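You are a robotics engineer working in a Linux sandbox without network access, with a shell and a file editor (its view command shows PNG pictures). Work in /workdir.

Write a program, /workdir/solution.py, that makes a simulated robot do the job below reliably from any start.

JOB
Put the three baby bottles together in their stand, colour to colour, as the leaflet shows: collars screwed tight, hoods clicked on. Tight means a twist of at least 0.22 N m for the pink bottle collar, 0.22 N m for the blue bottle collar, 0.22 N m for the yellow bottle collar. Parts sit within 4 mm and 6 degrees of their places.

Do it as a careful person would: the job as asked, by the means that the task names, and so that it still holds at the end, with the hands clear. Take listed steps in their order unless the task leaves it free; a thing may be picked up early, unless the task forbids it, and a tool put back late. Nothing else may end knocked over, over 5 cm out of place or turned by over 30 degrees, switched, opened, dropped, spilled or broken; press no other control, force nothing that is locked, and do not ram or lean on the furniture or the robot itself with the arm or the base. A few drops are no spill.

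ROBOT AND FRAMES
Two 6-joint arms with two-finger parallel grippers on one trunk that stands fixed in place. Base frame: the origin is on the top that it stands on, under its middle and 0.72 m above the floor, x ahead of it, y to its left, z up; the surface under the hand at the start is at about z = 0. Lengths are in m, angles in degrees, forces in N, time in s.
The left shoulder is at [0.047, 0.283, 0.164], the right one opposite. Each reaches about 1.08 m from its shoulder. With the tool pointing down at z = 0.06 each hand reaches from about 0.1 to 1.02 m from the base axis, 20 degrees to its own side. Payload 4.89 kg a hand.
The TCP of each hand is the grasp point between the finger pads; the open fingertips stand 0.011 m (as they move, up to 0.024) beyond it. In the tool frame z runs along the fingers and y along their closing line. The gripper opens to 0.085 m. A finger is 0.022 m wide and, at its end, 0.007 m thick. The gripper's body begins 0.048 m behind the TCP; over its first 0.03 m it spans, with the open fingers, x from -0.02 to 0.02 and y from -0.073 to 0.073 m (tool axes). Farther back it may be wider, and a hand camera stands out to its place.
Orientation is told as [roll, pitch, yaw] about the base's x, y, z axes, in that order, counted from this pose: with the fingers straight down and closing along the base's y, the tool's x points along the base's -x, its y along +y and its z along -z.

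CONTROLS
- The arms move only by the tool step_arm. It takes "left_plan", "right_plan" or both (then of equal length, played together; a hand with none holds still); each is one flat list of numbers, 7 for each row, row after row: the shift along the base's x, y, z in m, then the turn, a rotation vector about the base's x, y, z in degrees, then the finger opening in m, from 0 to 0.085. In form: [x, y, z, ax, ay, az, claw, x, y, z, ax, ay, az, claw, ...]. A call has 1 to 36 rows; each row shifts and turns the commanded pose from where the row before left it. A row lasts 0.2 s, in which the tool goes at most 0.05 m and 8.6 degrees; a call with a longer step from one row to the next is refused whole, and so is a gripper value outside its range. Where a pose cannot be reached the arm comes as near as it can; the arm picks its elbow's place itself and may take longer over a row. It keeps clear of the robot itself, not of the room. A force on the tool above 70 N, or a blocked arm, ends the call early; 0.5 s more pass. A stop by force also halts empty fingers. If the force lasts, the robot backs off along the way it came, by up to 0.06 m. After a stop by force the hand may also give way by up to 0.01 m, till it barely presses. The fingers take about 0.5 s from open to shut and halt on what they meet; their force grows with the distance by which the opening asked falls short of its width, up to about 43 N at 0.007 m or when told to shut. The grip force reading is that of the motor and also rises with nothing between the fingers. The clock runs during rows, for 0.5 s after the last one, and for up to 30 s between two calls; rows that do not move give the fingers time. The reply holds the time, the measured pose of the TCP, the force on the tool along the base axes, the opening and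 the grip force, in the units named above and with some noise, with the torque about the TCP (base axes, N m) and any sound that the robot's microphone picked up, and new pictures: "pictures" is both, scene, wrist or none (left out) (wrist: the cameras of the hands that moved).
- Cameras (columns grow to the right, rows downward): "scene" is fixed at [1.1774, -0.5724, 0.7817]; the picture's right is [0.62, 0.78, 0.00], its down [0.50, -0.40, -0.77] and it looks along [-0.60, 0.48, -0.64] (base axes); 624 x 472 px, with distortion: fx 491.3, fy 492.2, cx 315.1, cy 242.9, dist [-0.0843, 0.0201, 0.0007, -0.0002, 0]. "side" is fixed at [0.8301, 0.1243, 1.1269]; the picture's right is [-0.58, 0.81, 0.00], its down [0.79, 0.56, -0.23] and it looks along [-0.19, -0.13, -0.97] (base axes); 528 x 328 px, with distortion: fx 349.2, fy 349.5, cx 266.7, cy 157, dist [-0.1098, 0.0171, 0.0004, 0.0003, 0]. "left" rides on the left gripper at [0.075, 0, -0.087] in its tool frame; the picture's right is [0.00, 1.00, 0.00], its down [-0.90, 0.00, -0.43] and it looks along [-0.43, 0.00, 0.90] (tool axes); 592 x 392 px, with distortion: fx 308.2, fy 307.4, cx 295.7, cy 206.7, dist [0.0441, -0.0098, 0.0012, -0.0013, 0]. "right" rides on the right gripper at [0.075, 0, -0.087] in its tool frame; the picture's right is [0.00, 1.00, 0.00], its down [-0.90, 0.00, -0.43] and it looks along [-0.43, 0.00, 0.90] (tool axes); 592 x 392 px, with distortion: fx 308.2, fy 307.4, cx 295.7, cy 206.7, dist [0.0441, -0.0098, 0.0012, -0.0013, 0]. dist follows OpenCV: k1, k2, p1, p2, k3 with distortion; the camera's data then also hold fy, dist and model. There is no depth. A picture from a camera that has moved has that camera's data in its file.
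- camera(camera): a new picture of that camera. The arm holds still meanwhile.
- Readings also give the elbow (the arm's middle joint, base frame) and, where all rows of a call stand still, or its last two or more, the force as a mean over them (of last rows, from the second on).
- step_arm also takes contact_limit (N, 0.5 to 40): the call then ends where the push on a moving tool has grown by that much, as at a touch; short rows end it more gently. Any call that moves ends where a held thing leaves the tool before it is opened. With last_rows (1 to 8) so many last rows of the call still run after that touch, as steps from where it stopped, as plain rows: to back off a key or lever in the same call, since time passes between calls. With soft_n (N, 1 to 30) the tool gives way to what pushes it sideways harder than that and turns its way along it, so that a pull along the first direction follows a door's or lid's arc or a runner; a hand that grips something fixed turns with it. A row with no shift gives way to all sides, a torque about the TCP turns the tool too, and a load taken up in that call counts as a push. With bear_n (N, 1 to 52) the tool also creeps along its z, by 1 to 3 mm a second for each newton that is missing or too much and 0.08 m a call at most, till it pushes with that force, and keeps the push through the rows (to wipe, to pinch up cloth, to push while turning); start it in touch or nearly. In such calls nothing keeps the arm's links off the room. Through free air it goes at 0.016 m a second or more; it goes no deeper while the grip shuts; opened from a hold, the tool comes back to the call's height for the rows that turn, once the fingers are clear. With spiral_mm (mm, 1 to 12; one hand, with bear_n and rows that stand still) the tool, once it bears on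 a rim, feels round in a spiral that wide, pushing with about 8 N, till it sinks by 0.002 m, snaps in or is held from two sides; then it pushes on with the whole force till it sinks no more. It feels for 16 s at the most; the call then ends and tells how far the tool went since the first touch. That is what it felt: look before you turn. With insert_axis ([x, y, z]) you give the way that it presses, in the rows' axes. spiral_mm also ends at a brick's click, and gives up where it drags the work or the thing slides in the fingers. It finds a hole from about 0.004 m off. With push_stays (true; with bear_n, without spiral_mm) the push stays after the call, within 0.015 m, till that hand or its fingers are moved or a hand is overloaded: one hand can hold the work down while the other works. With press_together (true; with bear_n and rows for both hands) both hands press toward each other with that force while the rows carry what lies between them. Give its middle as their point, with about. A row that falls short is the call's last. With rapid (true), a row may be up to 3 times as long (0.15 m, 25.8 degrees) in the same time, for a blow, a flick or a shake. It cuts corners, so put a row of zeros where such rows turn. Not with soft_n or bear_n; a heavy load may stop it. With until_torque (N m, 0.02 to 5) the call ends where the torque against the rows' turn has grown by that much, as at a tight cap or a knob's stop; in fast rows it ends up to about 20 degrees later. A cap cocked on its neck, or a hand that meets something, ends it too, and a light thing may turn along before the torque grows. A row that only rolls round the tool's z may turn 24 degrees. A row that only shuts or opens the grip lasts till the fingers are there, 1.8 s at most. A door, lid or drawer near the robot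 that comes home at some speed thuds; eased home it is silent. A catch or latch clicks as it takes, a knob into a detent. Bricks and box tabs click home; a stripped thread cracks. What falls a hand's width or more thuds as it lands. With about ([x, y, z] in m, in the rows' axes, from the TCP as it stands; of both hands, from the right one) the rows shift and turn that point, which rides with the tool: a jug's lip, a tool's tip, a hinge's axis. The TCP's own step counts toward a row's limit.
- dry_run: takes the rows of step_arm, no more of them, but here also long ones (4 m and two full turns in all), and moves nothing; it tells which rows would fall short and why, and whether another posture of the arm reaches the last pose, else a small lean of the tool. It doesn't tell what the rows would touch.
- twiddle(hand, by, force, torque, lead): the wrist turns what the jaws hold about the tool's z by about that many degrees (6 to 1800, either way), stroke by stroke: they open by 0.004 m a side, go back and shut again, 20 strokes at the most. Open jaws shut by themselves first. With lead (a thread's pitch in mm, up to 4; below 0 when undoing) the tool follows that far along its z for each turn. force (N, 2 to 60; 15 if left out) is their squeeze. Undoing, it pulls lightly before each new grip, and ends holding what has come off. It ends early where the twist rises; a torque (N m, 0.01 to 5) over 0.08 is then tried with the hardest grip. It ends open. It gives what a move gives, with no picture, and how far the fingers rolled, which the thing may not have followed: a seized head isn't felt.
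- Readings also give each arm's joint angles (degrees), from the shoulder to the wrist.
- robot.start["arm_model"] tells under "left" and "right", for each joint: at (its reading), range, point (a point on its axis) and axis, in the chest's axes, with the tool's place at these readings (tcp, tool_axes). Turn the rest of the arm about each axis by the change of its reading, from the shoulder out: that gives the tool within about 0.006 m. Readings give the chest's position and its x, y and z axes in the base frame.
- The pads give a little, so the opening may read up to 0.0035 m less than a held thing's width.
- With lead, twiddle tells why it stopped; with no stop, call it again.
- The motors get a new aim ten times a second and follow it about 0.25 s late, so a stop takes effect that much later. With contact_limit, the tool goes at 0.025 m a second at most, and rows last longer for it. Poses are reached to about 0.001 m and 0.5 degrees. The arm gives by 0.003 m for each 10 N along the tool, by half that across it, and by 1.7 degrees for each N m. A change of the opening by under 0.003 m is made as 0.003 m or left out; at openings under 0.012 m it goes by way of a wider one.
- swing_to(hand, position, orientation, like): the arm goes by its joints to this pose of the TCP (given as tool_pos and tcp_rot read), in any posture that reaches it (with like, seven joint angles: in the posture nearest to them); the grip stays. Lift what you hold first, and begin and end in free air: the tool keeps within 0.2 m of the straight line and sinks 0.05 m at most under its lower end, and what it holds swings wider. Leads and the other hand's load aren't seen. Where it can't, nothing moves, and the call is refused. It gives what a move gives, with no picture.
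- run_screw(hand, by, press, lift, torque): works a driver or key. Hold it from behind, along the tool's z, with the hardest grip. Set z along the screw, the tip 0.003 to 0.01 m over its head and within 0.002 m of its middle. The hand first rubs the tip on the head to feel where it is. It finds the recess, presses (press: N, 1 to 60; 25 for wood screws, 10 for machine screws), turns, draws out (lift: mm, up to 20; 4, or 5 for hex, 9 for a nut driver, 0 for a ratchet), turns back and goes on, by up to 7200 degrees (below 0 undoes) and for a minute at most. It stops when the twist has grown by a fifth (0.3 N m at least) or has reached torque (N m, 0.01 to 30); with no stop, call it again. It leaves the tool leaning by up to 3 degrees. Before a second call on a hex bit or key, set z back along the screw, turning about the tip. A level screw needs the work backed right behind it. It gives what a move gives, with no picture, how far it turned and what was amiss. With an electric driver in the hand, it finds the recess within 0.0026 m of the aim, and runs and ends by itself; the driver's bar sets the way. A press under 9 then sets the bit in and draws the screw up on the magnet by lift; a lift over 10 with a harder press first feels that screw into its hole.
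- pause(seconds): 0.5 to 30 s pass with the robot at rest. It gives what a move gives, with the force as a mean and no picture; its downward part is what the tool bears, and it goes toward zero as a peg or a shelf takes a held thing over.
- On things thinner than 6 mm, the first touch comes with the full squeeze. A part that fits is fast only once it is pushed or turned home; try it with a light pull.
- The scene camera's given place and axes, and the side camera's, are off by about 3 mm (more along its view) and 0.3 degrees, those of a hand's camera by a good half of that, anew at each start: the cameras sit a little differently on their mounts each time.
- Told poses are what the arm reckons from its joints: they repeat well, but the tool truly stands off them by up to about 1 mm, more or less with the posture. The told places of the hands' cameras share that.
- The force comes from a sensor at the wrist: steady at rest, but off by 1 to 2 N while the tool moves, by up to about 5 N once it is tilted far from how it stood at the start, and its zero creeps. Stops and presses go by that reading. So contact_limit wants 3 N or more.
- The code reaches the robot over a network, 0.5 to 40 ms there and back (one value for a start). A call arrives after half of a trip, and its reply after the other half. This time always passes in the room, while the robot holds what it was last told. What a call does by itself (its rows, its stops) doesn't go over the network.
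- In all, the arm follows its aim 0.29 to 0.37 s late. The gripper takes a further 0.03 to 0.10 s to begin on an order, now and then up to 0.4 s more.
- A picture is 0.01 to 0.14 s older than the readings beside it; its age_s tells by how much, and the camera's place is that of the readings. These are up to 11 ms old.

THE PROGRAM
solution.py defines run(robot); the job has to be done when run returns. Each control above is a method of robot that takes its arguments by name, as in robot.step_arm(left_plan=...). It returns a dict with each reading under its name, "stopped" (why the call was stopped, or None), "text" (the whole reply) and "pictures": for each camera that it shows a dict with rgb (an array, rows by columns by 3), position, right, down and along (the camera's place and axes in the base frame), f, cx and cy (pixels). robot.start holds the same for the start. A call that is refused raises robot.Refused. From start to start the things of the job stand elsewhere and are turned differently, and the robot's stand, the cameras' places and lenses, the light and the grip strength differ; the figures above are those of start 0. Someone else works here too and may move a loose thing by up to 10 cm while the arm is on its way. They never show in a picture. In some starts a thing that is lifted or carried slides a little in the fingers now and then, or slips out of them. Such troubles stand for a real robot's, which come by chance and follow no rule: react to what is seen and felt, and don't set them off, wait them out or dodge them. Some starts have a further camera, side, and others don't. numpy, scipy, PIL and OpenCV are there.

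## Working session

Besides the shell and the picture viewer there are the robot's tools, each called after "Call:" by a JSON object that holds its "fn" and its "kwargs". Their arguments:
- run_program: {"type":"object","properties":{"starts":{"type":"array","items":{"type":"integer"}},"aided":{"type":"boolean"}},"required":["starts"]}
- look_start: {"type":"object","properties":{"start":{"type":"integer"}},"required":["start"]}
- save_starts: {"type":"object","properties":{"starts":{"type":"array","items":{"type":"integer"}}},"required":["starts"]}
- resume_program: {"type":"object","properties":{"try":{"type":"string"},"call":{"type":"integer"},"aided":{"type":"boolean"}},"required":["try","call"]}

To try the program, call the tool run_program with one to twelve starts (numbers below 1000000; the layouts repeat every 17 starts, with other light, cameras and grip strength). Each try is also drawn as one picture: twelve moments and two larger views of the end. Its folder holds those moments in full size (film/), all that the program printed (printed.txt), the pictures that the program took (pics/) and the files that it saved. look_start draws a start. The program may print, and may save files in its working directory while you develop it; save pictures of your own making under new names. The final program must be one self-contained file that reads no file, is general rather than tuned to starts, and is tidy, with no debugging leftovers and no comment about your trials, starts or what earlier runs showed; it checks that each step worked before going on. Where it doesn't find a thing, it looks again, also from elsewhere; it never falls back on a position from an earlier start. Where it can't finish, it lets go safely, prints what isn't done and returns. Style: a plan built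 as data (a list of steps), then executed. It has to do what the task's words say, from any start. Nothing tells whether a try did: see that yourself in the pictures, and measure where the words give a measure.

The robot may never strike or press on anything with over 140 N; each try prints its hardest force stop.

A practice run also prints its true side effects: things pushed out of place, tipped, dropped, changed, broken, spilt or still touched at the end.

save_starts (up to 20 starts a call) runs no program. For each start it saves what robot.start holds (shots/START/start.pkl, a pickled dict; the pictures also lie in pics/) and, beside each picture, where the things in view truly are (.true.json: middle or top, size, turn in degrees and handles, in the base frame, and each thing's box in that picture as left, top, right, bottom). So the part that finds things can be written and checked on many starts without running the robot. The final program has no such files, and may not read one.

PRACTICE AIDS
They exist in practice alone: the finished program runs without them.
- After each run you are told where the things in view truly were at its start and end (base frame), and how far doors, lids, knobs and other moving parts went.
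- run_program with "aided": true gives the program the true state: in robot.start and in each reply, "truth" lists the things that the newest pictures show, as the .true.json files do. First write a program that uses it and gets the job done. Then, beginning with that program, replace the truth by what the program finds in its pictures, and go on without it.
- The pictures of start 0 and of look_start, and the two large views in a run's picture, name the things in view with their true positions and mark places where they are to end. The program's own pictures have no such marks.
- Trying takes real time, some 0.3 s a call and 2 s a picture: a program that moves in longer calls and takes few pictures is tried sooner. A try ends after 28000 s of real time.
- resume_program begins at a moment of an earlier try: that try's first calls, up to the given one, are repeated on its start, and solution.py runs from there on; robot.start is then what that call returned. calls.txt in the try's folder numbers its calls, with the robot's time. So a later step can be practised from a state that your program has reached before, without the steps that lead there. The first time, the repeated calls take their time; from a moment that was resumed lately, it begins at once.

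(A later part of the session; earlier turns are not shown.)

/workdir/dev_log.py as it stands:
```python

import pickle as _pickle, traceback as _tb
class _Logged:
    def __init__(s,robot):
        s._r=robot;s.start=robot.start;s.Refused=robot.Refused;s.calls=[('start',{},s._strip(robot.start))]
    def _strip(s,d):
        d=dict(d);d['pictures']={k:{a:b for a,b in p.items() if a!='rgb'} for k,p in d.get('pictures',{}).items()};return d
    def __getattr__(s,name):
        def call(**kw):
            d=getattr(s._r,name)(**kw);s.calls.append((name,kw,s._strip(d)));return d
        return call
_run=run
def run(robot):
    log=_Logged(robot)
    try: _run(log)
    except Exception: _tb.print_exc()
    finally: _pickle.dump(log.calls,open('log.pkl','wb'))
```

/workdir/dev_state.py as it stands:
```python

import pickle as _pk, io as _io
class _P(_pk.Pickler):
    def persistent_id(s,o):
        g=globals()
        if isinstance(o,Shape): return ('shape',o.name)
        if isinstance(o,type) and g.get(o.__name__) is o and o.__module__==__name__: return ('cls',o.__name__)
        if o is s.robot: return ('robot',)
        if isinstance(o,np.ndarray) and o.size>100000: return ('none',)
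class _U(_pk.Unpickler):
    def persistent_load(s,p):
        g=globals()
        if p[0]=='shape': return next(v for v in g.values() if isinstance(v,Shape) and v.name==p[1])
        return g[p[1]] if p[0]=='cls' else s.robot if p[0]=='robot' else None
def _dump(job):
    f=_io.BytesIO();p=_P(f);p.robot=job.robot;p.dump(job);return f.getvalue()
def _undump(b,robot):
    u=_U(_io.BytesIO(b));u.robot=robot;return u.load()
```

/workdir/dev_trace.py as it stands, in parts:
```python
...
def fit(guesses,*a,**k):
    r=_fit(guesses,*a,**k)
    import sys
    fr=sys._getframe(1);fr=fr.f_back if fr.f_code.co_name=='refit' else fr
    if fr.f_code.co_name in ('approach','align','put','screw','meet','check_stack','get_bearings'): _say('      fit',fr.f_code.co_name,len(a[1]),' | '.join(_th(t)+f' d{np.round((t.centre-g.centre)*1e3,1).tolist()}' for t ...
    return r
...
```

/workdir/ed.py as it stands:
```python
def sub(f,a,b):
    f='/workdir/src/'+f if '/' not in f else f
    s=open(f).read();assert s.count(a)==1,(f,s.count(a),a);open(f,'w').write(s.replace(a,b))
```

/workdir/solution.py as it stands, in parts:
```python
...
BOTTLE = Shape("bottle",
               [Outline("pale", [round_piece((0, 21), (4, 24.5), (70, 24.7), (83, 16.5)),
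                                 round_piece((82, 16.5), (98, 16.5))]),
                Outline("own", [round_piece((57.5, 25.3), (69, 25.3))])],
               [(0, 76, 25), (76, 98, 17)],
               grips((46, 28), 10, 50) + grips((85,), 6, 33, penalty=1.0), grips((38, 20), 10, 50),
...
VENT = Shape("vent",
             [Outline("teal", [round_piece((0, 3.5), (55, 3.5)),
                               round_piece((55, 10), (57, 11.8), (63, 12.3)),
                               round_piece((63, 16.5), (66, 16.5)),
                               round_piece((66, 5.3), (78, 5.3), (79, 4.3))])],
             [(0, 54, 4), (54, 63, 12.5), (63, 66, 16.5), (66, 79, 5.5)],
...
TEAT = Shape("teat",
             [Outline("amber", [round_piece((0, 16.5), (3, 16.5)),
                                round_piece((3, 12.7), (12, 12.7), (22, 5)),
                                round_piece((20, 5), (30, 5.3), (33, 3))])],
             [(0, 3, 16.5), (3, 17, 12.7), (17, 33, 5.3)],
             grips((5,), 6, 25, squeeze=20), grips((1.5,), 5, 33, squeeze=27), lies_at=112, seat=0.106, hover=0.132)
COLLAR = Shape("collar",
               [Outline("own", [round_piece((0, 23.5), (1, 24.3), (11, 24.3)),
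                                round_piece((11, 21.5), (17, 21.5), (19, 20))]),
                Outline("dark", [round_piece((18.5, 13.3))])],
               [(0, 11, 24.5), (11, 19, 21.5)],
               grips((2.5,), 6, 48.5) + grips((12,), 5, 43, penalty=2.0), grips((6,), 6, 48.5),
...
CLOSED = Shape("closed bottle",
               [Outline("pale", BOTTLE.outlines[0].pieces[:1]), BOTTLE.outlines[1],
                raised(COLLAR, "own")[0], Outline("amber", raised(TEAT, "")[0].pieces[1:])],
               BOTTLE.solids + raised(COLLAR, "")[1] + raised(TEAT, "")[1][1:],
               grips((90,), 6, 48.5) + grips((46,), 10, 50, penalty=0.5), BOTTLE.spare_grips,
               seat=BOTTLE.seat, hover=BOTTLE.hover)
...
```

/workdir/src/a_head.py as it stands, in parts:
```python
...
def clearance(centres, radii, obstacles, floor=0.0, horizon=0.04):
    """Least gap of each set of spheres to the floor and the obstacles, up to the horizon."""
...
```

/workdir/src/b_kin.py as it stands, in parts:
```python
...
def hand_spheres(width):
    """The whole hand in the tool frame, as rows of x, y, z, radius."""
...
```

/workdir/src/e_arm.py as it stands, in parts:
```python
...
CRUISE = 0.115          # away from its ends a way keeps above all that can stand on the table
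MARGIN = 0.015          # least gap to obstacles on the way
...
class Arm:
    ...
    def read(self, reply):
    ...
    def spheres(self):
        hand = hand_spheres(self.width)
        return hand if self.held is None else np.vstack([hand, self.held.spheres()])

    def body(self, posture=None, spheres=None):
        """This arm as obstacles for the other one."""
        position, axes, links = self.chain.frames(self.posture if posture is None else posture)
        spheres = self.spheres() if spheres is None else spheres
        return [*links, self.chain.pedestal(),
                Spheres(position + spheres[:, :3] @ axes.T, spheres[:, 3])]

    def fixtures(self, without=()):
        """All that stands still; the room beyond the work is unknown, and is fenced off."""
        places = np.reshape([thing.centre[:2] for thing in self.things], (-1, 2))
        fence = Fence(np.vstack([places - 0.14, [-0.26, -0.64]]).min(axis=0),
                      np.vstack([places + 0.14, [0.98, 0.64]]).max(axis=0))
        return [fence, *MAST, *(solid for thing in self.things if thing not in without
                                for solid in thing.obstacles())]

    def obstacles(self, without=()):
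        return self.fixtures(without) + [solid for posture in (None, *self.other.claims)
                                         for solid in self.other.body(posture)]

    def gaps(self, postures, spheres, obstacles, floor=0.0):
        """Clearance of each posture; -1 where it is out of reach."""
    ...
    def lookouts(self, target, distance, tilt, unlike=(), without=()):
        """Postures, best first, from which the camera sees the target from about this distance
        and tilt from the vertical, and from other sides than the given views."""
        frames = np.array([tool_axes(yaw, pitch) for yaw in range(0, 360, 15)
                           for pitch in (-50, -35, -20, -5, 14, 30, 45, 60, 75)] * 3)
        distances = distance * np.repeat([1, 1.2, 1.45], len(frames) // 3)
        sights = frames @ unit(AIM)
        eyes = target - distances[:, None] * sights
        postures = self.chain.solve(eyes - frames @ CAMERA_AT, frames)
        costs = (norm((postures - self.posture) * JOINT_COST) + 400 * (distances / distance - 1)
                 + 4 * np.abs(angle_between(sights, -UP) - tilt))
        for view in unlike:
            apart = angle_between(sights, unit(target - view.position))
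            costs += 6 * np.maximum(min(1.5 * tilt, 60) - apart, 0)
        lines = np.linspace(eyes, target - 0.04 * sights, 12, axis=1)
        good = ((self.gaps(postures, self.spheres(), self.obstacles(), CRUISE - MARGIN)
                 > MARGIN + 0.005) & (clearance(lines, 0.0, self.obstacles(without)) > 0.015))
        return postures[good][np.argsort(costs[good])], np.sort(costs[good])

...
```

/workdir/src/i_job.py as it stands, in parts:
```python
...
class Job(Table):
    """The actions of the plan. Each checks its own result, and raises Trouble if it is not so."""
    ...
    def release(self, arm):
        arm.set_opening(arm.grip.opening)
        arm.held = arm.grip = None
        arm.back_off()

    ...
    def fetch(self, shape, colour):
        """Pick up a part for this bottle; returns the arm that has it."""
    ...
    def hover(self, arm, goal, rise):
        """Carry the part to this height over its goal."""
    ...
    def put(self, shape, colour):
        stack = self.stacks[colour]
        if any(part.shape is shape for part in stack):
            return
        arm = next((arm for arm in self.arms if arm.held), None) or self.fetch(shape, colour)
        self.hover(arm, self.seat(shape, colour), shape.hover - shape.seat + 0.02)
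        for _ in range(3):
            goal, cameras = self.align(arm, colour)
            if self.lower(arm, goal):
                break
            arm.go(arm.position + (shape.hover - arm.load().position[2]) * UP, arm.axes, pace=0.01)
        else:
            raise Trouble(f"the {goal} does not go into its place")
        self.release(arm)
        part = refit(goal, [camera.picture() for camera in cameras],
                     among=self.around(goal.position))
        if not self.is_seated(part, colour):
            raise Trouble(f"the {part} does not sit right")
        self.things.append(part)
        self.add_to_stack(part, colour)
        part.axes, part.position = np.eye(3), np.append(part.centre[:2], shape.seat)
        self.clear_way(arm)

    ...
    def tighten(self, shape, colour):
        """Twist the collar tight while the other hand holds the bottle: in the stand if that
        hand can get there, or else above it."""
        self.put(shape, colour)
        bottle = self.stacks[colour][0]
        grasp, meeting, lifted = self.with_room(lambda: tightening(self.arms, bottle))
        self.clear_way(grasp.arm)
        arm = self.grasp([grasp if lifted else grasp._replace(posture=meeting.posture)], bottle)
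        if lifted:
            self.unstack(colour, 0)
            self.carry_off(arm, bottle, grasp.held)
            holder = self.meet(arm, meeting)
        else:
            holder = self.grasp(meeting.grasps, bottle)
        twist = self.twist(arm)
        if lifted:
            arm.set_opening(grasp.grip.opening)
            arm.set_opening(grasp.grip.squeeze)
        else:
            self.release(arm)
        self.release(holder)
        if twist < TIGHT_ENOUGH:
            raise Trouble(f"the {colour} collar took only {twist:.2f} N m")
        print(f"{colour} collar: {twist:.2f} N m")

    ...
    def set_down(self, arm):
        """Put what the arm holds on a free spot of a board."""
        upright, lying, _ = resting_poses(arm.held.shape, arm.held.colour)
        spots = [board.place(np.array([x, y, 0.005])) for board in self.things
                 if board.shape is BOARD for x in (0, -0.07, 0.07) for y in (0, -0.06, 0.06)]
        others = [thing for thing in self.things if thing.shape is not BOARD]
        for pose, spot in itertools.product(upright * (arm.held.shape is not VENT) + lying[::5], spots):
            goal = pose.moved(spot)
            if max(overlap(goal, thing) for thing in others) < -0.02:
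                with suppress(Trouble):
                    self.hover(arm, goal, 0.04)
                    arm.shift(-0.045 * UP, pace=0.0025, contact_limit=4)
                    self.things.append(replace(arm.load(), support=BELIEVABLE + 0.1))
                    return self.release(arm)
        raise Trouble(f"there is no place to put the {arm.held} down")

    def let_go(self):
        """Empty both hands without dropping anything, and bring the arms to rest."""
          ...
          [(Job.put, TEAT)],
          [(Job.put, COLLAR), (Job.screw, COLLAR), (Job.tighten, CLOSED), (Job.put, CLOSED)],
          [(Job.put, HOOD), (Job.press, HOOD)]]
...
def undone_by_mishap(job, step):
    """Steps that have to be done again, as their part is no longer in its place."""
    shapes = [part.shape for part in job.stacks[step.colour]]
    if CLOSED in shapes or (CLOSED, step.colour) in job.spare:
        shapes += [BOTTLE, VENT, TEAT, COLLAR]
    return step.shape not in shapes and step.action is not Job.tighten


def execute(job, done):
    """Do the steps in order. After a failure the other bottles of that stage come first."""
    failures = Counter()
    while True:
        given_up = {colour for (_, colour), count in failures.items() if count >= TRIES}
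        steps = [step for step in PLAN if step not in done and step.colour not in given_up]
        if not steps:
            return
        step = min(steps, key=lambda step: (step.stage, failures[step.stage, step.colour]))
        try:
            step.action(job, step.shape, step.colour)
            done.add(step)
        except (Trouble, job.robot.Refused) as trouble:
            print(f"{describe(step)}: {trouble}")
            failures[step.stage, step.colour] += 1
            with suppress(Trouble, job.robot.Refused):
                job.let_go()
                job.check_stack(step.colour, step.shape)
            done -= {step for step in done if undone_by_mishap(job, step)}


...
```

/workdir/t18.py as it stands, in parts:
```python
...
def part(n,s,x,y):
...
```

```bash
cd /workdir && python3 - <<'EOF'
from ed import sub
sub('e_arm.py','''        good = ((self.gaps(postures, self.spheres(), self.obstacles(), CRUISE - MARGIN)
                 > MARGIN + 0.005) & (clearance(lines, 0.0, self.obstacles(without)) > 0.015))
''','''        screens = self.fixtures(without) + self.other.body(spheres=hand_spheres(self.other.width))
        good = ((self.gaps(postures, self.spheres(), self.obstacles(), CRUISE - MARGIN)
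                 > MARGIN + 0.005) & (clearance(lines, 0.0, screens) > 0.015))
''')
sub('i_job.py','''        stack = self.stacks[colour]
        if any(part.shape is shape for part in stack):
            return
        arm = next((arm for arm in self.arms if arm.held), None) or self.fetch(shape, colour)
        self.hover(''','''        if all(part.shape is not shape for part in self.stacks[colour]):
            self.deliver(self.fetch(shape, colour), colour)

    def deliver(self, arm, colour):
        """Stand what the arm holds on the stack of this colour."""
        shape = arm.held.shape
        self.hover(''')
sub('i_job.py','''        self.release(holder)
        if twist''','''        self.release(holder)
        if lifted:
            self.deliver(arm, colour)
        if twist''')
sub('i_job.py''',''', (Job.tighten, CLOSED), (Job.put, CLOSED)],''',''', (Job.tighten, CLOSED)],''')
sub('i_job.py','''itertools.product(upright * (arm.held.shape is not VENT) + lying[::5], spots):''','''itertools.product(upright + lying[::5], spots):''')
sub('i_job.py','''        try:
            step.action(job, step.shape, step.colour)
''','''        try:
            if any(arm.grip for arm in job.arms):
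                job.let_go()
            step.action(job, step.shape, step.colour)
''')
sub('i_job.py','''    if CLOSED in shapes or (CLOSED, step.colour) in job.spare:
        shapes += [BOTTLE, VENT, TEAT, COLLAR]
    return step.shape not in shapes and step.action is not Job.tighten
''','''    if CLOSED in shapes or (CLOSED, step.colour) in job.spare:
        shapes += [BOTTLE, VENT, TEAT, COLLAR]
    return step.shape not in shapes
''')
s=open('dev_trace.py').read().replace("'align','put',","'align','deliver',");open('dev_trace.py','w').write(s)
EOF
echo 'python3 build.py dev_state.py dev_trace.py "$@" dev_log.py && python3 -c "import solution"' > mk.sh; sh mk.sh
```

```text
(no output)
```

Call:
{"fn": "run_program", "kwargs": {"starts": [2], "aided": true}}

```text
start 2: the program ran to its end; ended at 1452 s after 801 calls; force stops 0; side effects: none; picture: runs/021_start2/film.png
truly, at the start (base frame, m): bottle stand middle [0.471, 0.027, 0.011], turned 161.0 degrees; pink feeding bottle middle [0.449, -0.221, 0.059], turned -103.0 degrees; vent tube middle [0.535, -0.429, 0.04], turned -14.0 degrees; bottle teat middle [0.604, -0.439, 0.021], turned 120.0 degrees; blue feeding bottle middle [0.429, -0.398, 0.059], turned -124.0 degrees; vent tube middle [0.614, -0.294, 0.021], turned -141.0 degrees; bottle teat middle [0.448, -0.311, 0.027], turned 107.0 degrees; yellow feeding bottle middle [0.366, -0.236, 0.059], turned 32.0 degrees; vent tube middle [0.649, -0.358, 0.04], turned -156.0 degrees; bottle teat middle [0.619, -0.2, 0.027], turned -52.0 degrees; pink bottle collar middle [0.637, 0.267, 0.02], turned 33.0 degrees; pink bottle hood middle [0.505, 0.149, 0.031], turned 4.0 degrees; blue bottle collar middle [0.539, 0.379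, 0.02], turned -33.0 degrees; blue bottle hood middle [0.518, 0.282, 0.031], turned -91.0 degrees; yellow bottle collar middle [0.65, 0.376, 0.016], turned -96.0 degrees; yellow bottle hood middle [0.434, 0.393, 0.027], turned 75.0 degrees
truly, at the end (base frame, m): bottle stand middle [0.472, 0.03, 0.011], turned 160.0 degrees; pink feeding bottle middle [0.551, -0.005, 0.054], turned -87.0 degrees; vent tube middle [0.47, 0.027, 0.078], turned -135.0 degrees; bottle teat middle [0.39, 0.054, 0.122], turned 122.0 degrees; blue feeding bottle middle [0.47, 0.026, 0.054], turned 106.0 degrees; vent tube middle [0.39, 0.054, 0.078], turned 162.0 degrees; bottle teat middle [0.551, -0.004, 0.122], turned 137.0 degrees; yellow feeding bottle middle [0.39, 0.054, 0.054], turned -83.0 degrees; vent tube middle [0.552, -0.004, 0.078], turned -114.0 degrees; bottle teat middle [0.47, 0.026, 0.122], turned 153.0 degrees; pink bottle collar middle [0.551, -0.005, 0.102], turned 139.0 degrees; pink bottle hood middle [0.551, -0.005, 0.125], turned -47.0 degrees; blue bottle collar middle [0.47, 0.026, 0.102], turned -85.0 degrees; blue bottle hood middle [0.47, 0.026, 0.126], turned -121.0 degrees; yellow bottle collar middle [0.39, 0.054, 0.102], turned 135.0 degrees; yellow bottle hood middle [0.39, 0.054, 0.125], turned 19.0 degrees
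put vent (yellow): the vent does not come to rest over its place
pink collar: 0.56 N m
blue collar: 0.73 N m
yellow collar: 0.51 N m
put hood (blue): the blue hood does not sit right
put hood (yellow): the yellow hood does not come to rest over its place
put hood (blue): the part is not where it was
put hood (blue): no blue hood is to be seen
put hood (blue): the part is not where it was
put hood (blue): the part is not where it was
put hood (blue): the part is not where it was
not done: put hood (blue), press hood (blue)
```

```bash
cd /workdir; grep -v "fit approach" runs/021_start2/trace.txt | cut -c1-200 | sed 's/np.float64//g' | tail -n +5 | head -150
```

```text
[38] > put bottle pink
[38] > inspect pink bottle right
    = pink bottle [446.4, -221.0, 11.6] t1.1 s0.43
[43] > grasp pink bottle
    = ('right', 0.0499, 'slant', 0, 'h', (0.046), 'cost', (0.1), 'pink bottle [447.6, -221.9, 11.8] t0.0 s0.49')
[50] > align right pink
      fit align 2 pink bottle [550.7, -8.0, 56.6] t1.7 s0.60 d[0.5, -0.1, -0.6] | stand [470.6, 26.5, -0.1] t0.2 s0.78 d[0.1, -0.2, -0.0]
      fit align 2 pink bottle [549.6, -7.1, 37.4] t0.2 s0.55 d[0.5, -0.3, 0.1] | stand [470.6, 27.0, -0.0] t0.2 s0.81 d[0.0, 0.5, -0.0]
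[57] > lower right pink bottle
    = (np.True_, (1.3))
      fit deliver 2 pink bottle [549.4, -5.0, 6.0] t1.3 s0.48 d[-0.4, 2.3, 1.0]
[65] > put bottle blue
[65] > inspect blue bottle right
    = blue bottle [427.7, -398.0, 12.1] t1.3 s0.79
[69] > grasp blue bottle
    = ('right', 0.0496, 'slant', 0, 'h', (0.046), 'cost', (0.2), 'blue bottle [428.6, -397.0, 11.9] t0.0 s0.73')
[76] > align right blue
      fit align 2 blue bottle [467.6, 19.5, 55.8] t1.7 s0.51 d[-0.8, -0.5, -1.8] | stand [470.5, 29.2, -0.0] t0.2 s0.86 d[-0.1, 2.2, 0.0]
      fit align 2 blue bottle [468.1, 23.2, 37.2] t0.3 s0.49 d[-0.1, -0.1, 0.4] | stand [470.4, 29.3, -0.0] t0.2 s0.87 d[-0.1, 0.1, -0.0]
[83] > lower right blue bottle
    = (np.True_, (1.7))
      fit deliver 2 blue bottle [469.8, 24.2, 6.0] t0.4 s0.48 d[1.3, 0.8, 1.0]
[90] > put bottle yellow
[90] > inspect yellow bottle right
    = yellow bottle [364.2, -236.8, 11.2] t1.2 s0.67
[94] > grasp yellow bottle
    = ('right', 0.0499, 'slant', 0, 'h', (0.046), 'cost', (0.2), 'yellow bottle [365.4, -236.2, 11.2] t0.0 s0.57')
[101] > align right yellow
      fit align 2 yellow bottle [388.0, 53.4, 54.4] t2.3 s0.42 d[-0.0, -0.7, -2.6] | stand [470.5, 29.9, -0.1] t0.2 s0.81 d[0.2, 0.6, -0.1]
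      fit align 2 yellow bottle [387.6, 53.6, 38.5] t0.2 s0.42 d[-0.4, -0.7, 1.1] | stand [470.3, 29.8, -0.1] t0.2 s0.80 d[-0.2, -0.1, -0.1]
[108] > lower right yellow bottle
    = (np.True_, (0.7))
      fit deliver 2 yellow bottle [389.8, 53.3, 5.5] t0.5 s0.50 d[1.4, -0.0, 0.5]
[114] > put vent pink
[114] > inspect vent right
    = vent [647.8, -358.0, 1.0] t0.9 s0.84
[118] > grasp vent
    = ('right', 0.0109, 'slant', 0, 'h', (0.06720000000000001), 'cost', (2.5), 'vent [648.6, -357.5, 1.4] t0.0 s0.88')
[125] > align right pink
      fit align 2 vent [548.7, -5.4, 133.8] t0.7 s0.82 d[0.1, 0.1, -0.7] | pink bottle [547.8, -4.5, 5.8] t0.0 s0.46 d[-0.7, -0.0, 0.8]
      fit align 2 vent [548.3, -5.2, 115.2] t0.3 s0.80 d[-0.3, -0.8, 0.3] | pink bottle [547.6, -4.3, 6.0] t0.0 s0.48 d[-0.2, 0.2, 1.0]
[132] > lower right vent
    = (np.True_, (1.6))
      fit deliver 2 vent [548.2, -6.3, 40.8] t1.7 s0.86 d[0.4, -0.8, 1.8]
[138] > put vent blue
[138] > inspect vent right
    = vent [534.5, -429.6, 1.1] t1.0 s0.82
[142] > grasp vent
    = ('right', 0.0109, 'slant', 0, 'h', (0.06720000000000001), 'cost', (2.5), 'vent [535.1, -428.6, 1.3] t0.0 s0.82')
[149] > align right blue
      fit align 2 vent [469.9, 23.4, 135.1] t0.8 s0.82 d[-0.4, 0.1, 0.1] | blue bottle [469.7, 24.5, 5.5] t0.0 s0.44 d[0.1, 0.0, 0.5]
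      fit align 2 vent [469.9, 23.7, 114.5] t0.7 s0.83 d[0.6, -0.1, 0.1] | blue bottle [469.8, 24.9, 5.9] t0.0 s0.43 d[0.1, 0.5, 0.9]
[156] > lower right vent
    = (np.True_, (1.6))
      fit deliver 2 vent [470.8, 23.4, 40.2] t1.2 s0.85 d[0.6, -0.8, 1.2]
[162] > put vent yellow
[162] > inspect vent right
    = vent [638.9, -321.3, 13.9] t78.9 s0.84
[166] > grasp vent
    = ('right', 0.0077, 'slant', 78, 'h', (0.028), 'cost', (2.3), 'vent [638.8, -321.1, 13.8] t78.6 s0.86')
[172] > meet right
      fit meet 2 vent [397.1, 217.5, 285.7] t17.7 s0.88 d[0.2, -0.5, -0.0]
[176] > grasp vent
    = ('left', 0.0109, 'slant', 30, 'h', (0.06720000000000001), 'cost', (3.4), 'vent [397.3, 218.0, 285.8] t17.7 s0.90')
[185] > align left yellow
      fit align 2 vent [390.8, 54.3, 135.0] t1.0 s0.81 d[0.4, 0.2, 0.0] | yellow bottle [389.4, 55.3, 3.7] t0.0 s0.45 d[-0.5, 1.7, -1.3]
      fit align 2 vent [390.6, 55.2, 114.6] t0.7 s0.83 d[0.2, 0.2, -0.5] | yellow bottle [389.6, 46.5, 9.4] t0.0 s0.36 d[0.2, -8.8, 4.4]
      fit align 2 vent [389.2, 45.8, 115.4] t0.3 s0.83 d[-0.0, 0.0, 0.1] | yellow bottle [389.7, 53.8, 4.9] t0.0 s0.46 d[0.0, 7.3, -0.1]
      fit align 2 vent [389.2, 54.7, 114.8] t0.4 s0.83 d[-0.2, -0.0, -0.3] | yellow bottle [389.7, 45.9, 10.1] t0.0 s0.34 d[0.0, -7.9, 5.1]
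      fit align 2 vent [390.5, 45.8, 115.1] t0.6 s0.85 d[0.0, -0.0, 0.2] | yellow bottle [389.8, 53.6, 4.9] t0.0 s0.46 d[0.1, 7.7, -0.1]
[203] !! align the vent does not come to rest over its place
[203] !! put the vent does not come to rest over its place
[203] > let_go
[205] > set_down left
[211] > check_stack yellow vent
      fit check_stack 3 stand [471.0, 29.8, -0.0] t0.2 s0.67 d[0.7, -0.0, -0.0]
      fit check_stack 3 yellow bottle [389.8, 55.3, 5.9] t1.4 s0.48 d[-0.4, 0.6, 0.9] | vent [392.4, 58.7, 38.1] t6.1 s0.01 d[0.3, 1.1, -1.1]
    = ['yellow bottle [389.8, 55.3, 5.9] t1.4 s0.48']
[217] > put vent yellow
[217] > inspect vent left
    = vent [571.5, -245.5, 13.6] t78.0 s0.78
[226] > grasp vent
    = ('right', 0.0109, 'slant', 45, 'h', (0.06720000000000001), 'cost', (5.4), 'vent [571.2, -245.4, 13.7] t78.2 s0.83')
[233] > align right yellow
      fit align 2 vent [389.4, 55.3, 136.4] t0.9 s0.86 d[-0.2, 0.2, 0.9] | yellow bottle [389.9, 55.2, 5.7] t1.4 s0.65 d[0.1, -0.1, -0.3]
      fit align 2 vent [390.6, 54.8, 114.4] t0.1 s0.85 d[0.0, -0.4, -0.1] | yellow bottle [389.9, 54.8, 5.6] t1.3 s0.58 d[0.1, -0.4, -0.3]
[240] > lower right vent
    = (np.True_, (1.4))
      fit deliver 2 vent [389.4, 53.3, 39.8] t0.4 s0.83 d[-0.3, -1.6, 0.8]
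[246] > put teat pink
[246] > inspect teat right
    = teat [447.0, -311.8, 10.0] t0.3 s0.67
[250] > grasp teat
    = ('right', 0.0211, 'slant', 0, 'h', (0.005), 'cost', (1.4), 'teat [447.0, -312.1, 11.3] t0.0 s0.72')
[257] > align right pink
      fit align 2 teat [548.9, -3.8, 151.0] t1.2 s0.54 d[-0.2, 1.5, -0.3] | vent [548.1, -4.7, 39.9] t0.0 s0.69 d[-0.5, 0.5, 0.9]
      fit align 2 teat [548.1, -4.5, 131.9] t0.8 s0.52 d[-0.1, 0.0, -0.1] | vent [548.0, -4.4, 40.1] t0.0 s0.79 d[-0.1, 0.2, 1.0]
[264] > lower right teat
    = (np.True_, (-0.0))
      fit deliver 2 teat [548.9, -4.7, 106.4] t1.1 s0.74 d[0.8, 0.0, 0.4]
[270] > put teat blue
[270] > inspect teat right
    = teat [617.7, -200.1, 10.9] t0.6 s0.77
[274] > grasp teat
    = ('right', 0.0208, 'slant', 0, 'h', (0.005), 'cost', (1.4), 'teat [617.7, -199.8, 11.3] t0.0 s0.79')
[281] > align right blue
      fit align 2 teat [471.8, 24.2, 150.7] t2.5 s0.69 d[-0.5, 0.2, -0.6] | vent [470.4, 24.2, 39.8] t0.0 s0.70 d[-0.8, 0.0, 0.8]
      fit align 2 teat [470.1, 24.3, 133.0] t1.9 s0.61 d[0.2, -0.2, -0.0] | vent [470.3, 24.7, 39.8] t0.0 s0.79 d[-0.0, 0.5, 0.8]
[288] > lower right teat
    = (np.True_, (0.3))
      fit deliver 2 teat [470.2, 25.1, 105.9] t0.6 s0.72 d[0.0, 0.6, -0.1]
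[294] > put teat yellow
[294] > inspect teat right
    = teat [603.7, -432.5, 6.3] t22.9 s0.81
[298] > grasp teat
    = ('right', 0.0216, 'slant', 30, 'h', (0.005), 'cost', (2.2), 'teat [603.7, -432.5, 6.4] t22.8 s0.85')
[305] > align right yellow
      fit align 2 teat [393.6, 56.6, 151.6] t13.0 s0.49 d[0.9, 1.2, -1.4] | vent [389.8, 54.1, 40.1] t0.0 s0.87 d[0.2, 0.8, 1.1]
      fit align 2 teat [389.6, 55.0, 133.0] t2.8 s0.43 d[-0.4, -0.5, 0.6] | vent [389.4, 54.4, 40.2] t0.0 s0.68 d[-0.4, 0.4, 1.2]
[312] > lower right teat
    = (np.True_, (-1.8))
      fit deliver 2 teat [388.7, 52.6, 105.9] t0.5 s0.72 d[-0.7, -1.7, -0.1]
[319] > put collar pink
[319] > inspect pink collar left
    = pink collar [637.3, 267.4, 11.6] t1.3 s0.84
[324] > grasp pink collar
    = ('left', 0.0477, 'slant', 0, 'h', (0.0025), 'cost', (1.0), 'pink collar [637.6, 267.7, 11.8] t0.0 s0.87')
[331] > align left pink
      fit align 2 pink collar [548.3, -4.2, 166.1] t1.3 s0.81 d[-0.7, -0.4, -1.8] | teat [548.9, -4.6, 106.3] t0.0 s0.79 d[0.1, -0.2, 0.3]
      fit align 2 pink collar [549.1, -4.6, 148.0] t0.4 s0.84 d[0.3, -0.0, -0.1] | teat [548.8, -5.2, 106.4] t0.0 s0.72 d[-0.1, -0.6, 0.4]
[338] > lower left pink collar
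    = (np.True_, (1.0))
      fit deliver 2 pink collar [549.1, -6.8, 97.9] t1.8 s0.87 d[0.4, -1.9, 0.4]
[344] > screw collar pink
      fit screw 2 pink collar [549.4, -6.5, 93.3] t2.0 s0.83 d[-1.0, 0.7, -1.5]
[361] > tighten closed bottle pink
[361] > put closed bottle pink
[362] > grasp pink closed bottle
    = ('left', 0.0483, 'slant', 0, 'h', (0.09), 'cost', (0.0), 'pink closed bottle [549.1, -5.9, 7.6] t0.0 s0.33')
[367] > grasp pink closed bottle
    = ('right', 0.0499, 'slant', 70, 'h', (0.038), 'cost', (2.4), 'pink closed bottle [549.3, -6.3, 5.2] t0.0 s0.37')
[372] > twist left
    = 0.5593950536328726
[381] > put collar blue
[381] > inspect blue collar left
    = blue collar [539.1, 379.2, 11.2] t1.8 s0.88
[386] > grasp blue collar
    = ('left', 0.0483, 'slant', 0, 'h', (0.0025), 'cost', (1.0), 'blue collar [539.5, 378.8, 11.6] t0.0 s0.89')
[393] > align left blue
      fit align 2 blue collar [470.9, 25.0, 167.6] t0.7 s0.82 d[-0.2, -0.3, -0.3] | teat [470.7, 25.7, 105.9] t0.0 s0.72 d[0.3, 0.4, -0.1]
```

```bash
cd /workdir && grep -v "fit approach" runs/021_start2/trace.txt | cut -c1-200 | sed 's/np.float64//g' | tail -n +155 | grep -v "^\[.*> \(grasp\|lower\|inspect\)" | head -130; ls runs/021_start2/pics/*.png | wc -l
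```

```text
      fit align 2 blue collar [470.1, 25.7, 148.2] t0.7 s0.81 d[-0.1, 0.0, 0.3] | teat [470.4, 25.5, 105.8] t0.0 s0.72 d[-0.3, -0.2, -0.2]
    = (np.True_, (1.5))
      fit deliver 2 blue collar [470.2, 24.6, 98.1] t2.1 s0.86 d[-0.3, -1.2, 0.6]
[406] > screw collar blue
      fit screw 2 blue collar [470.3, 23.7, 93.2] t1.3 s0.84 d[-0.5, -0.1, -1.4]
[423] > tighten closed bottle blue
[423] > put closed bottle blue
    = ('left', 0.0483, 'slant', 0, 'h', (0.09), 'cost', (0.0), 'blue closed bottle [470.2, 24.7, 6.9] t0.0 s0.37')
[430] > meet left
      fit meet 2 blue closed bottle [504.2, 70.4, 220.8] t43.3 s0.59 d[0.4, -1.0, -1.3]
    = ('right', 0.0499, 'slant', 80, 'h', (0.038), 'cost', (1.1), 'blue closed bottle [504.4, 70.2, 220.7] t43.3 s0.58')
[439] > twist left
    = 0.734485731738643
[450] > align left blue
      fit align 2 blue closed bottle [468.4, 25.1, 54.8] t0.7 s0.39 d[-0.1, -0.1, -2.0] | stand [471.6, 29.8, 0.0] t0.2 s0.66 d[0.5, -0.1, 0.0]
      fit align 2 blue closed bottle [468.9, 23.6, 36.4] t0.5 s0.44 d[-0.6, -0.1, -0.3] | stand [471.6, 29.6, 0.1] t0.2 s0.66 d[-0.0, -0.2, 0.1]
    = (np.True_, (1.9))
      fit deliver 2 blue closed bottle [469.2, 24.4, 5.4] t0.6 s0.46 d[-0.1, 1.2, 0.4]
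[464] > put collar yellow
    = yellow collar [646.9, 376.2, 8.2] t17.8 s0.78
    = ('left', 0.0483, 'slant', 0, 'h', (0.0025), 'cost', (1.5), 'yellow collar [647.0, 376.4, 8.7] t17.7 s0.66')
[475] > align left yellow
      fit align 2 yellow collar [387.0, 52.2, 167.6] t19.6 s0.66 d[1.2, 0.3, -0.4] | teat [389.8, 53.3, 105.7] t0.0 s0.82 d[1.0, 0.6, -0.3]
      fit align 2 yellow collar [389.4, 53.1, 147.0] t0.8 s0.76 d[-0.6, -0.4, -0.9] | teat [390.1, 58.8, 102.3] t0.0 s0.52 d[0.3, 5.4, -3.7]
      fit align 2 yellow collar [389.6, 58.9, 148.6] t1.0 s0.76 d[0.2, 0.0, -0.1] | teat [389.9, 55.2, 104.4] t0.0 s0.67 d[-0.1, -3.6, -1.6]
      fit align 2 yellow collar [390.6, 55.0, 147.3] t0.3 s0.75 d[-0.0, -0.1, -0.2] | teat [389.9, 54.6, 104.9] t0.0 s0.70 d[-0.1, -0.6, -1.1]
    = (np.False_, (11.3))
[492] > align left yellow
      fit align 2 yellow collar [388.3, 53.0, 148.1] t3.9 s0.87 d[-0.1, -0.1, 0.1] | teat [388.1, 54.1, 105.8] t0.0 s0.78 d[-1.7, -0.5, -0.2]
      fit align 2 yellow collar [388.5, 54.1, 147.7] t1.5 s0.81 d[-0.2, -0.1, -0.7] | teat [388.0, 54.2, 105.6] t0.0 s0.74 d[-0.1, 0.1, -0.4]
    = (np.True_, (-0.3))
      fit deliver 2 yellow collar [388.6, 54.2, 97.4] t2.9 s0.80 d[1.1, 0.1, -0.1]
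[507] > screw collar yellow
      fit screw 2 yellow collar [390.0, 54.3, 94.0] t2.1 s0.83 d[0.0, -0.8, -1.3]
[528] > tighten closed bottle yellow
[528] > put closed bottle yellow
    = ('right', 0.0488, 'slant', 0, 'h', (0.09), 'cost', (0.0), 'yellow closed bottle [389.3, 54.4, 7.4] t0.0 s0.33')
    = ('left', 0.0488, 'slant', 70, 'h', (0.038), 'cost', (2.9), 'yellow closed bottle [390.2, 56.9, 8.5] t0.0 s0.40')
[539] > twist right
    = 0.5104111494511582
[548] > put hood pink
    = pink hood [503.7, 148.9, 11.8] t0.7 s0.67
    = ('right', 0.044, 'slant', 0, 'h', (0.012), 'cost', (1.4), 'pink hood [503.7, 149.1, 11.4] t0.0 s0.64')
[560] > align right pink
      fit align 2 pink hood [548.7, -4.7, 164.4] t4.2 s0.42 d[-0.0, -0.0, -3.4] | pink closed bottle [549.8, -4.6, 5.4] t0.1 s0.39 d[0.5, 1.7, 0.2]
      fit align 2 pink hood [549.2, -8.5, 149.6] t7.7 s0.38 d[-0.5, -1.2, 1.6] | pink closed bottle [551.0, -10.5, 0.7] t0.1 s0.34 d[1.2, -5.9, -4.5]
      fit align 2 pink hood [549.1, -12.6, 148.4] t3.6 s0.34 d[-0.6, -0.7, 0.4] | pink closed bottle [550.5, -4.7, 5.4] t0.1 s0.42 d[-0.5, 5.8, 0.2]
      fit align 2 pink hood [551.0, 0.2, 147.5] t6.4 s0.47 d[0.5, 2.3, -0.8] | pink closed bottle [549.0, -4.7, 5.2] t0.1 s0.34 d[-1.4, 0.0, -0.1]
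      fit align 2 pink hood [549.7, -4.3, 148.4] t0.5 s0.47 d[0.3, -0.1, -0.1] | pink closed bottle [549.2, -4.7, 5.1] t0.1 s0.37 d[0.2, 0.0, -0.1]
    = (np.True_, (1.8))
      fit deliver 2 pink hood [549.8, -7.3, 106.8] t5.3 s0.56 d[0.6, -0.7, 1.7]
[584] > press hood pink
[592] > put hood blue
    = blue hood [517.6, 282.4, 11.3] t0.6 s0.54
    = ('left', 0.044, 'slant', 0, 'h', (0.012), 'cost', (1.3), 'blue hood [517.7, 282.3, 11.5] t0.0 s0.56')
[604] > align left blue
      fit align 2 blue hood [468.1, 23.7, 166.1] t2.7 s0.55 d[-1.1, -0.9, -1.8] | blue closed bottle [469.0, 26.4, 3.8] t0.0 s0.35 d[-0.4, 1.3, -1.2]
      fit align 2 blue hood [469.6, 25.6, 148.1] t1.1 s0.52 d[0.2, -0.0, 0.1] | blue closed bottle [469.4, 25.5, 4.1] t0.0 s0.37 d[0.4, -0.9, -0.9]
    = (np.True_, (0.2))
      fit deliver 2 blue hood [470.6, 25.9, 104.7] t6.3 s0.49 d[-1.0, -0.3, -0.4]
[617] !! put the blue hood does not sit right
[617] > let_go
[622] > check_stack blue hood
      fit check_stack 3 stand [471.6, 30.1, -0.1] t0.2 s0.62 d[0.0, 0.6, -0.1]
      fit check_stack 3 blue closed bottle [469.3, 24.6, 4.7] t0.4 s0.42 d[-0.1, -1.0, -0.3] | blue hood [469.6, 24.8, 94.2] t2.6 s0.58 d[-0.2, -0.4, -10.8]
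    = ['blue closed bottle [469.4, 26.1, 5.0] t0.0 s0.37']
[628] > put hood yellow
    = yellow hood [434.6, 387.1, 8.4] t18.0 s0.65
    = ('left', 0.044, 'slant', 15, 'h', (0.012), 'cost', (2.4), 'yellow hood [434.5, 387.5, 9.1] t18.0 s0.69')
[640] > align left yellow
      fit align 2 yellow hood [395.8, 56.0, 168.4] t8.7 s0.36 d[2.0, -1.1, 0.2] | yellow closed bottle [389.8, 55.2, 4.5] t0.0 s0.43 d[-0.4, -2.2, -4.0]
      fit align 2 yellow hood [384.0, 56.0, 148.3] t9.5 s0.48 d[-2.2, 0.1, -0.6] | yellow closed bottle [390.0, 54.3, 4.1] t0.0 s0.39 d[0.2, -0.9, -4.4]
      fit align 2 yellow hood [394.1, 53.3, 148.9] t7.9 s0.44 d[1.5, -0.6, 0.7] | yellow closed bottle [389.8, 54.4, 4.7] t0.0 s0.41 d[-0.1, 0.1, -3.7]
      fit align 2 yellow hood [385.2, 54.7, 147.4] t8.5 s0.46 d[-1.7, 0.1, -0.1] | yellow closed bottle [390.0, 53.9, 4.3] t0.1 s0.38 d[0.1, -0.5, -4.2]
      fit align 2 yellow hood [394.0, 52.9, 148.7] t7.4 s0.46 d[1.6, -0.5, 0.2] | yellow closed bottle [390.0, 54.2, 4.7] t0.1 s0.41 d[0.0, 0.3, -3.8]
[658] !! align the yellow hood does not come to rest over its place
[658] !! put the yellow hood does not come to rest over its place
[658] > let_go
[661] > set_down left
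[667] > check_stack yellow hood
      fit check_stack 3 stand [472.2, 29.6, -0.1] t0.2 s0.57 d[0.6, -0.6, -0.1]
      fit check_stack 3 yellow closed bottle [390.2, 54.2, 4.9] t0.5 s0.47 d[-0.5, -0.0, -3.6] | yellow hood [390.2, 53.6, 94.4] t1.2 s0.48 d[-0.7, -0.4, -10.6]
    = ['yellow closed bottle [390.6, 53.7, 8.5] t0.1 s0.41']
[673] > put hood blue
[673] > survey
    = leaflet [288.4, 1.4, 7.4] t59.0 s0.00; stand [472.2, 29.6, 0.0] t0.2 s0.57; board [499.0, -298.8, -0.1] t0.1 s0.63; board [512.3, 270.0, -0.3] t0.1 s0.63; post [508.0, -218.0, 10.0] t0.0 s1.32; 
[693] !! inspect the part is not where it was
[693] !! put the part is not where it was
[693] > let_go
[696] > check_stack blue hood
      fit check_stack 3 stand [471.5, 29.7, -0.1] t0.2 s0.64 d[-0.7, 0.1, -0.1]
      fit check_stack 3 blue closed bottle [469.7, 24.5, 4.7] t0.5 s0.42 d[0.1, -0.5, -0.3] | blue hood [469.7, 24.9, 94.1] t2.2 s0.59 d[-0.0, 0.1, -10.9]
    = ['blue closed bottle [469.4, 25.6, 5.0] t0.0 s0.37']
[702] > put hood yellow
    = yellow hood [426.3, -290.5, 11.7] t0.6 s0.63
    = ('right', 0.044, 'slant', 0, 'h', (0.012), 'cost', (2.4), 'yellow hood [426.6, -290.8, 11.5] t0.0 s0.61')
[713] > align right yellow
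      fit align 2 yellow hood [391.1, 53.1, 166.9] t3.1 s0.62 d[0.1, -0.0, -0.8] | yellow closed bottle [390.0, 53.5, 5.3] t0.1 s0.41 d[0.0, -0.2, -3.2]
      fit align 2 yellow hood [390.7, 54.6, 147.8] t1.4 s0.60 d[-0.1, 0.1, 0.6] | yellow closed bottle [389.9, 53.8, 5.5] t0.1 s0.39 d[-0.0, 0.3, -3.0]
    = (np.True_, (2.0))
      fit deliver 2 yellow hood [386.7, 53.7, 106.4] t3.5 s0.56 d[-2.0, -0.2, 1.3]
[727] > press hood yellow
[735] > put hood blue
[735] > survey
    = leaflet [289.3, 2.4, 4.1] t59.1 s0.72; stand [471.5, 29.7, 0.0] t0.2 s0.64; board [499.0, -298.8, -0.1] t0.1 s0.63; board [512.3, 270.0, -0.3] t0.1 s0.63; post [508.0, -218.0, 10.0] t0.0 s1.32; 
[750] !! put no blue hood is to be seen
[750] > let_go
[753] > check_stack blue hood
      fit check_stack 3 stand [471.6, 30.3, -0.0] t0.1 s0.63 d[0.1, 0.6, -0.0]
      fit check_stack 3 blue closed bottle [469.5, 24.8, 4.6] t0.5 s0.43 d[-0.1, -0.9, -0.5] | blue hood [469.8, 25.4, 94.0] t1.8 s0.59 d[-0.2, -0.5, -11.0]
    = ['blue closed bottle [469.5, 26.2, 5.0] t0.0 s0.37']
[759] > put hood blue
[763] !! inspect the part is not where it was
[763] !! put the part is not where it was
[763] > let_go
[766] > check_stack blue hood
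      fit check_stack 3 stand [471.6, 30.2, -0.0] t0.1 s0.63 d[-0.1, -0.1, -0.0]
      fit check_stack 3 blue closed bottle [469.5, 24.8, 4.7] t0.4 s0.43 d[-0.1, -0.9, -0.3] | blue hood [469.5, 25.5, 94.0] t0.8 s0.59 d[-0.1, -0.5, -11.0]
    = ['blue closed bottle [469.4, 26.2, 5.0] t0.0 s0.37']
[772] > put hood blue
[776] !! inspect the part is not where it was
[776] !! put the part is not where it was
[776] > let_go
[779] > check_stack blue hood
      fit check_stack 3 stand [471.5, 30.3, -0.0] t0.1 s0.63 d[-0.1, 0.1, -0.0]
      fit check_stack 3 blue closed bottle [469.3, 25.1, 4.6] t0.3 s0.42 d[-0.2, -0.8, -0.4] | blue hood [469.3, 25.5, 94.0] t0.5 s0.59 d[-0.1, -0.5, -11.0]
    = ['blue closed bottle [469.4, 26.2, 5.0] t0.1 s0.37']
[785] > put hood blue
[789] !! inspect the part is not where it was
[789] !! put the part is not where it was
277
```

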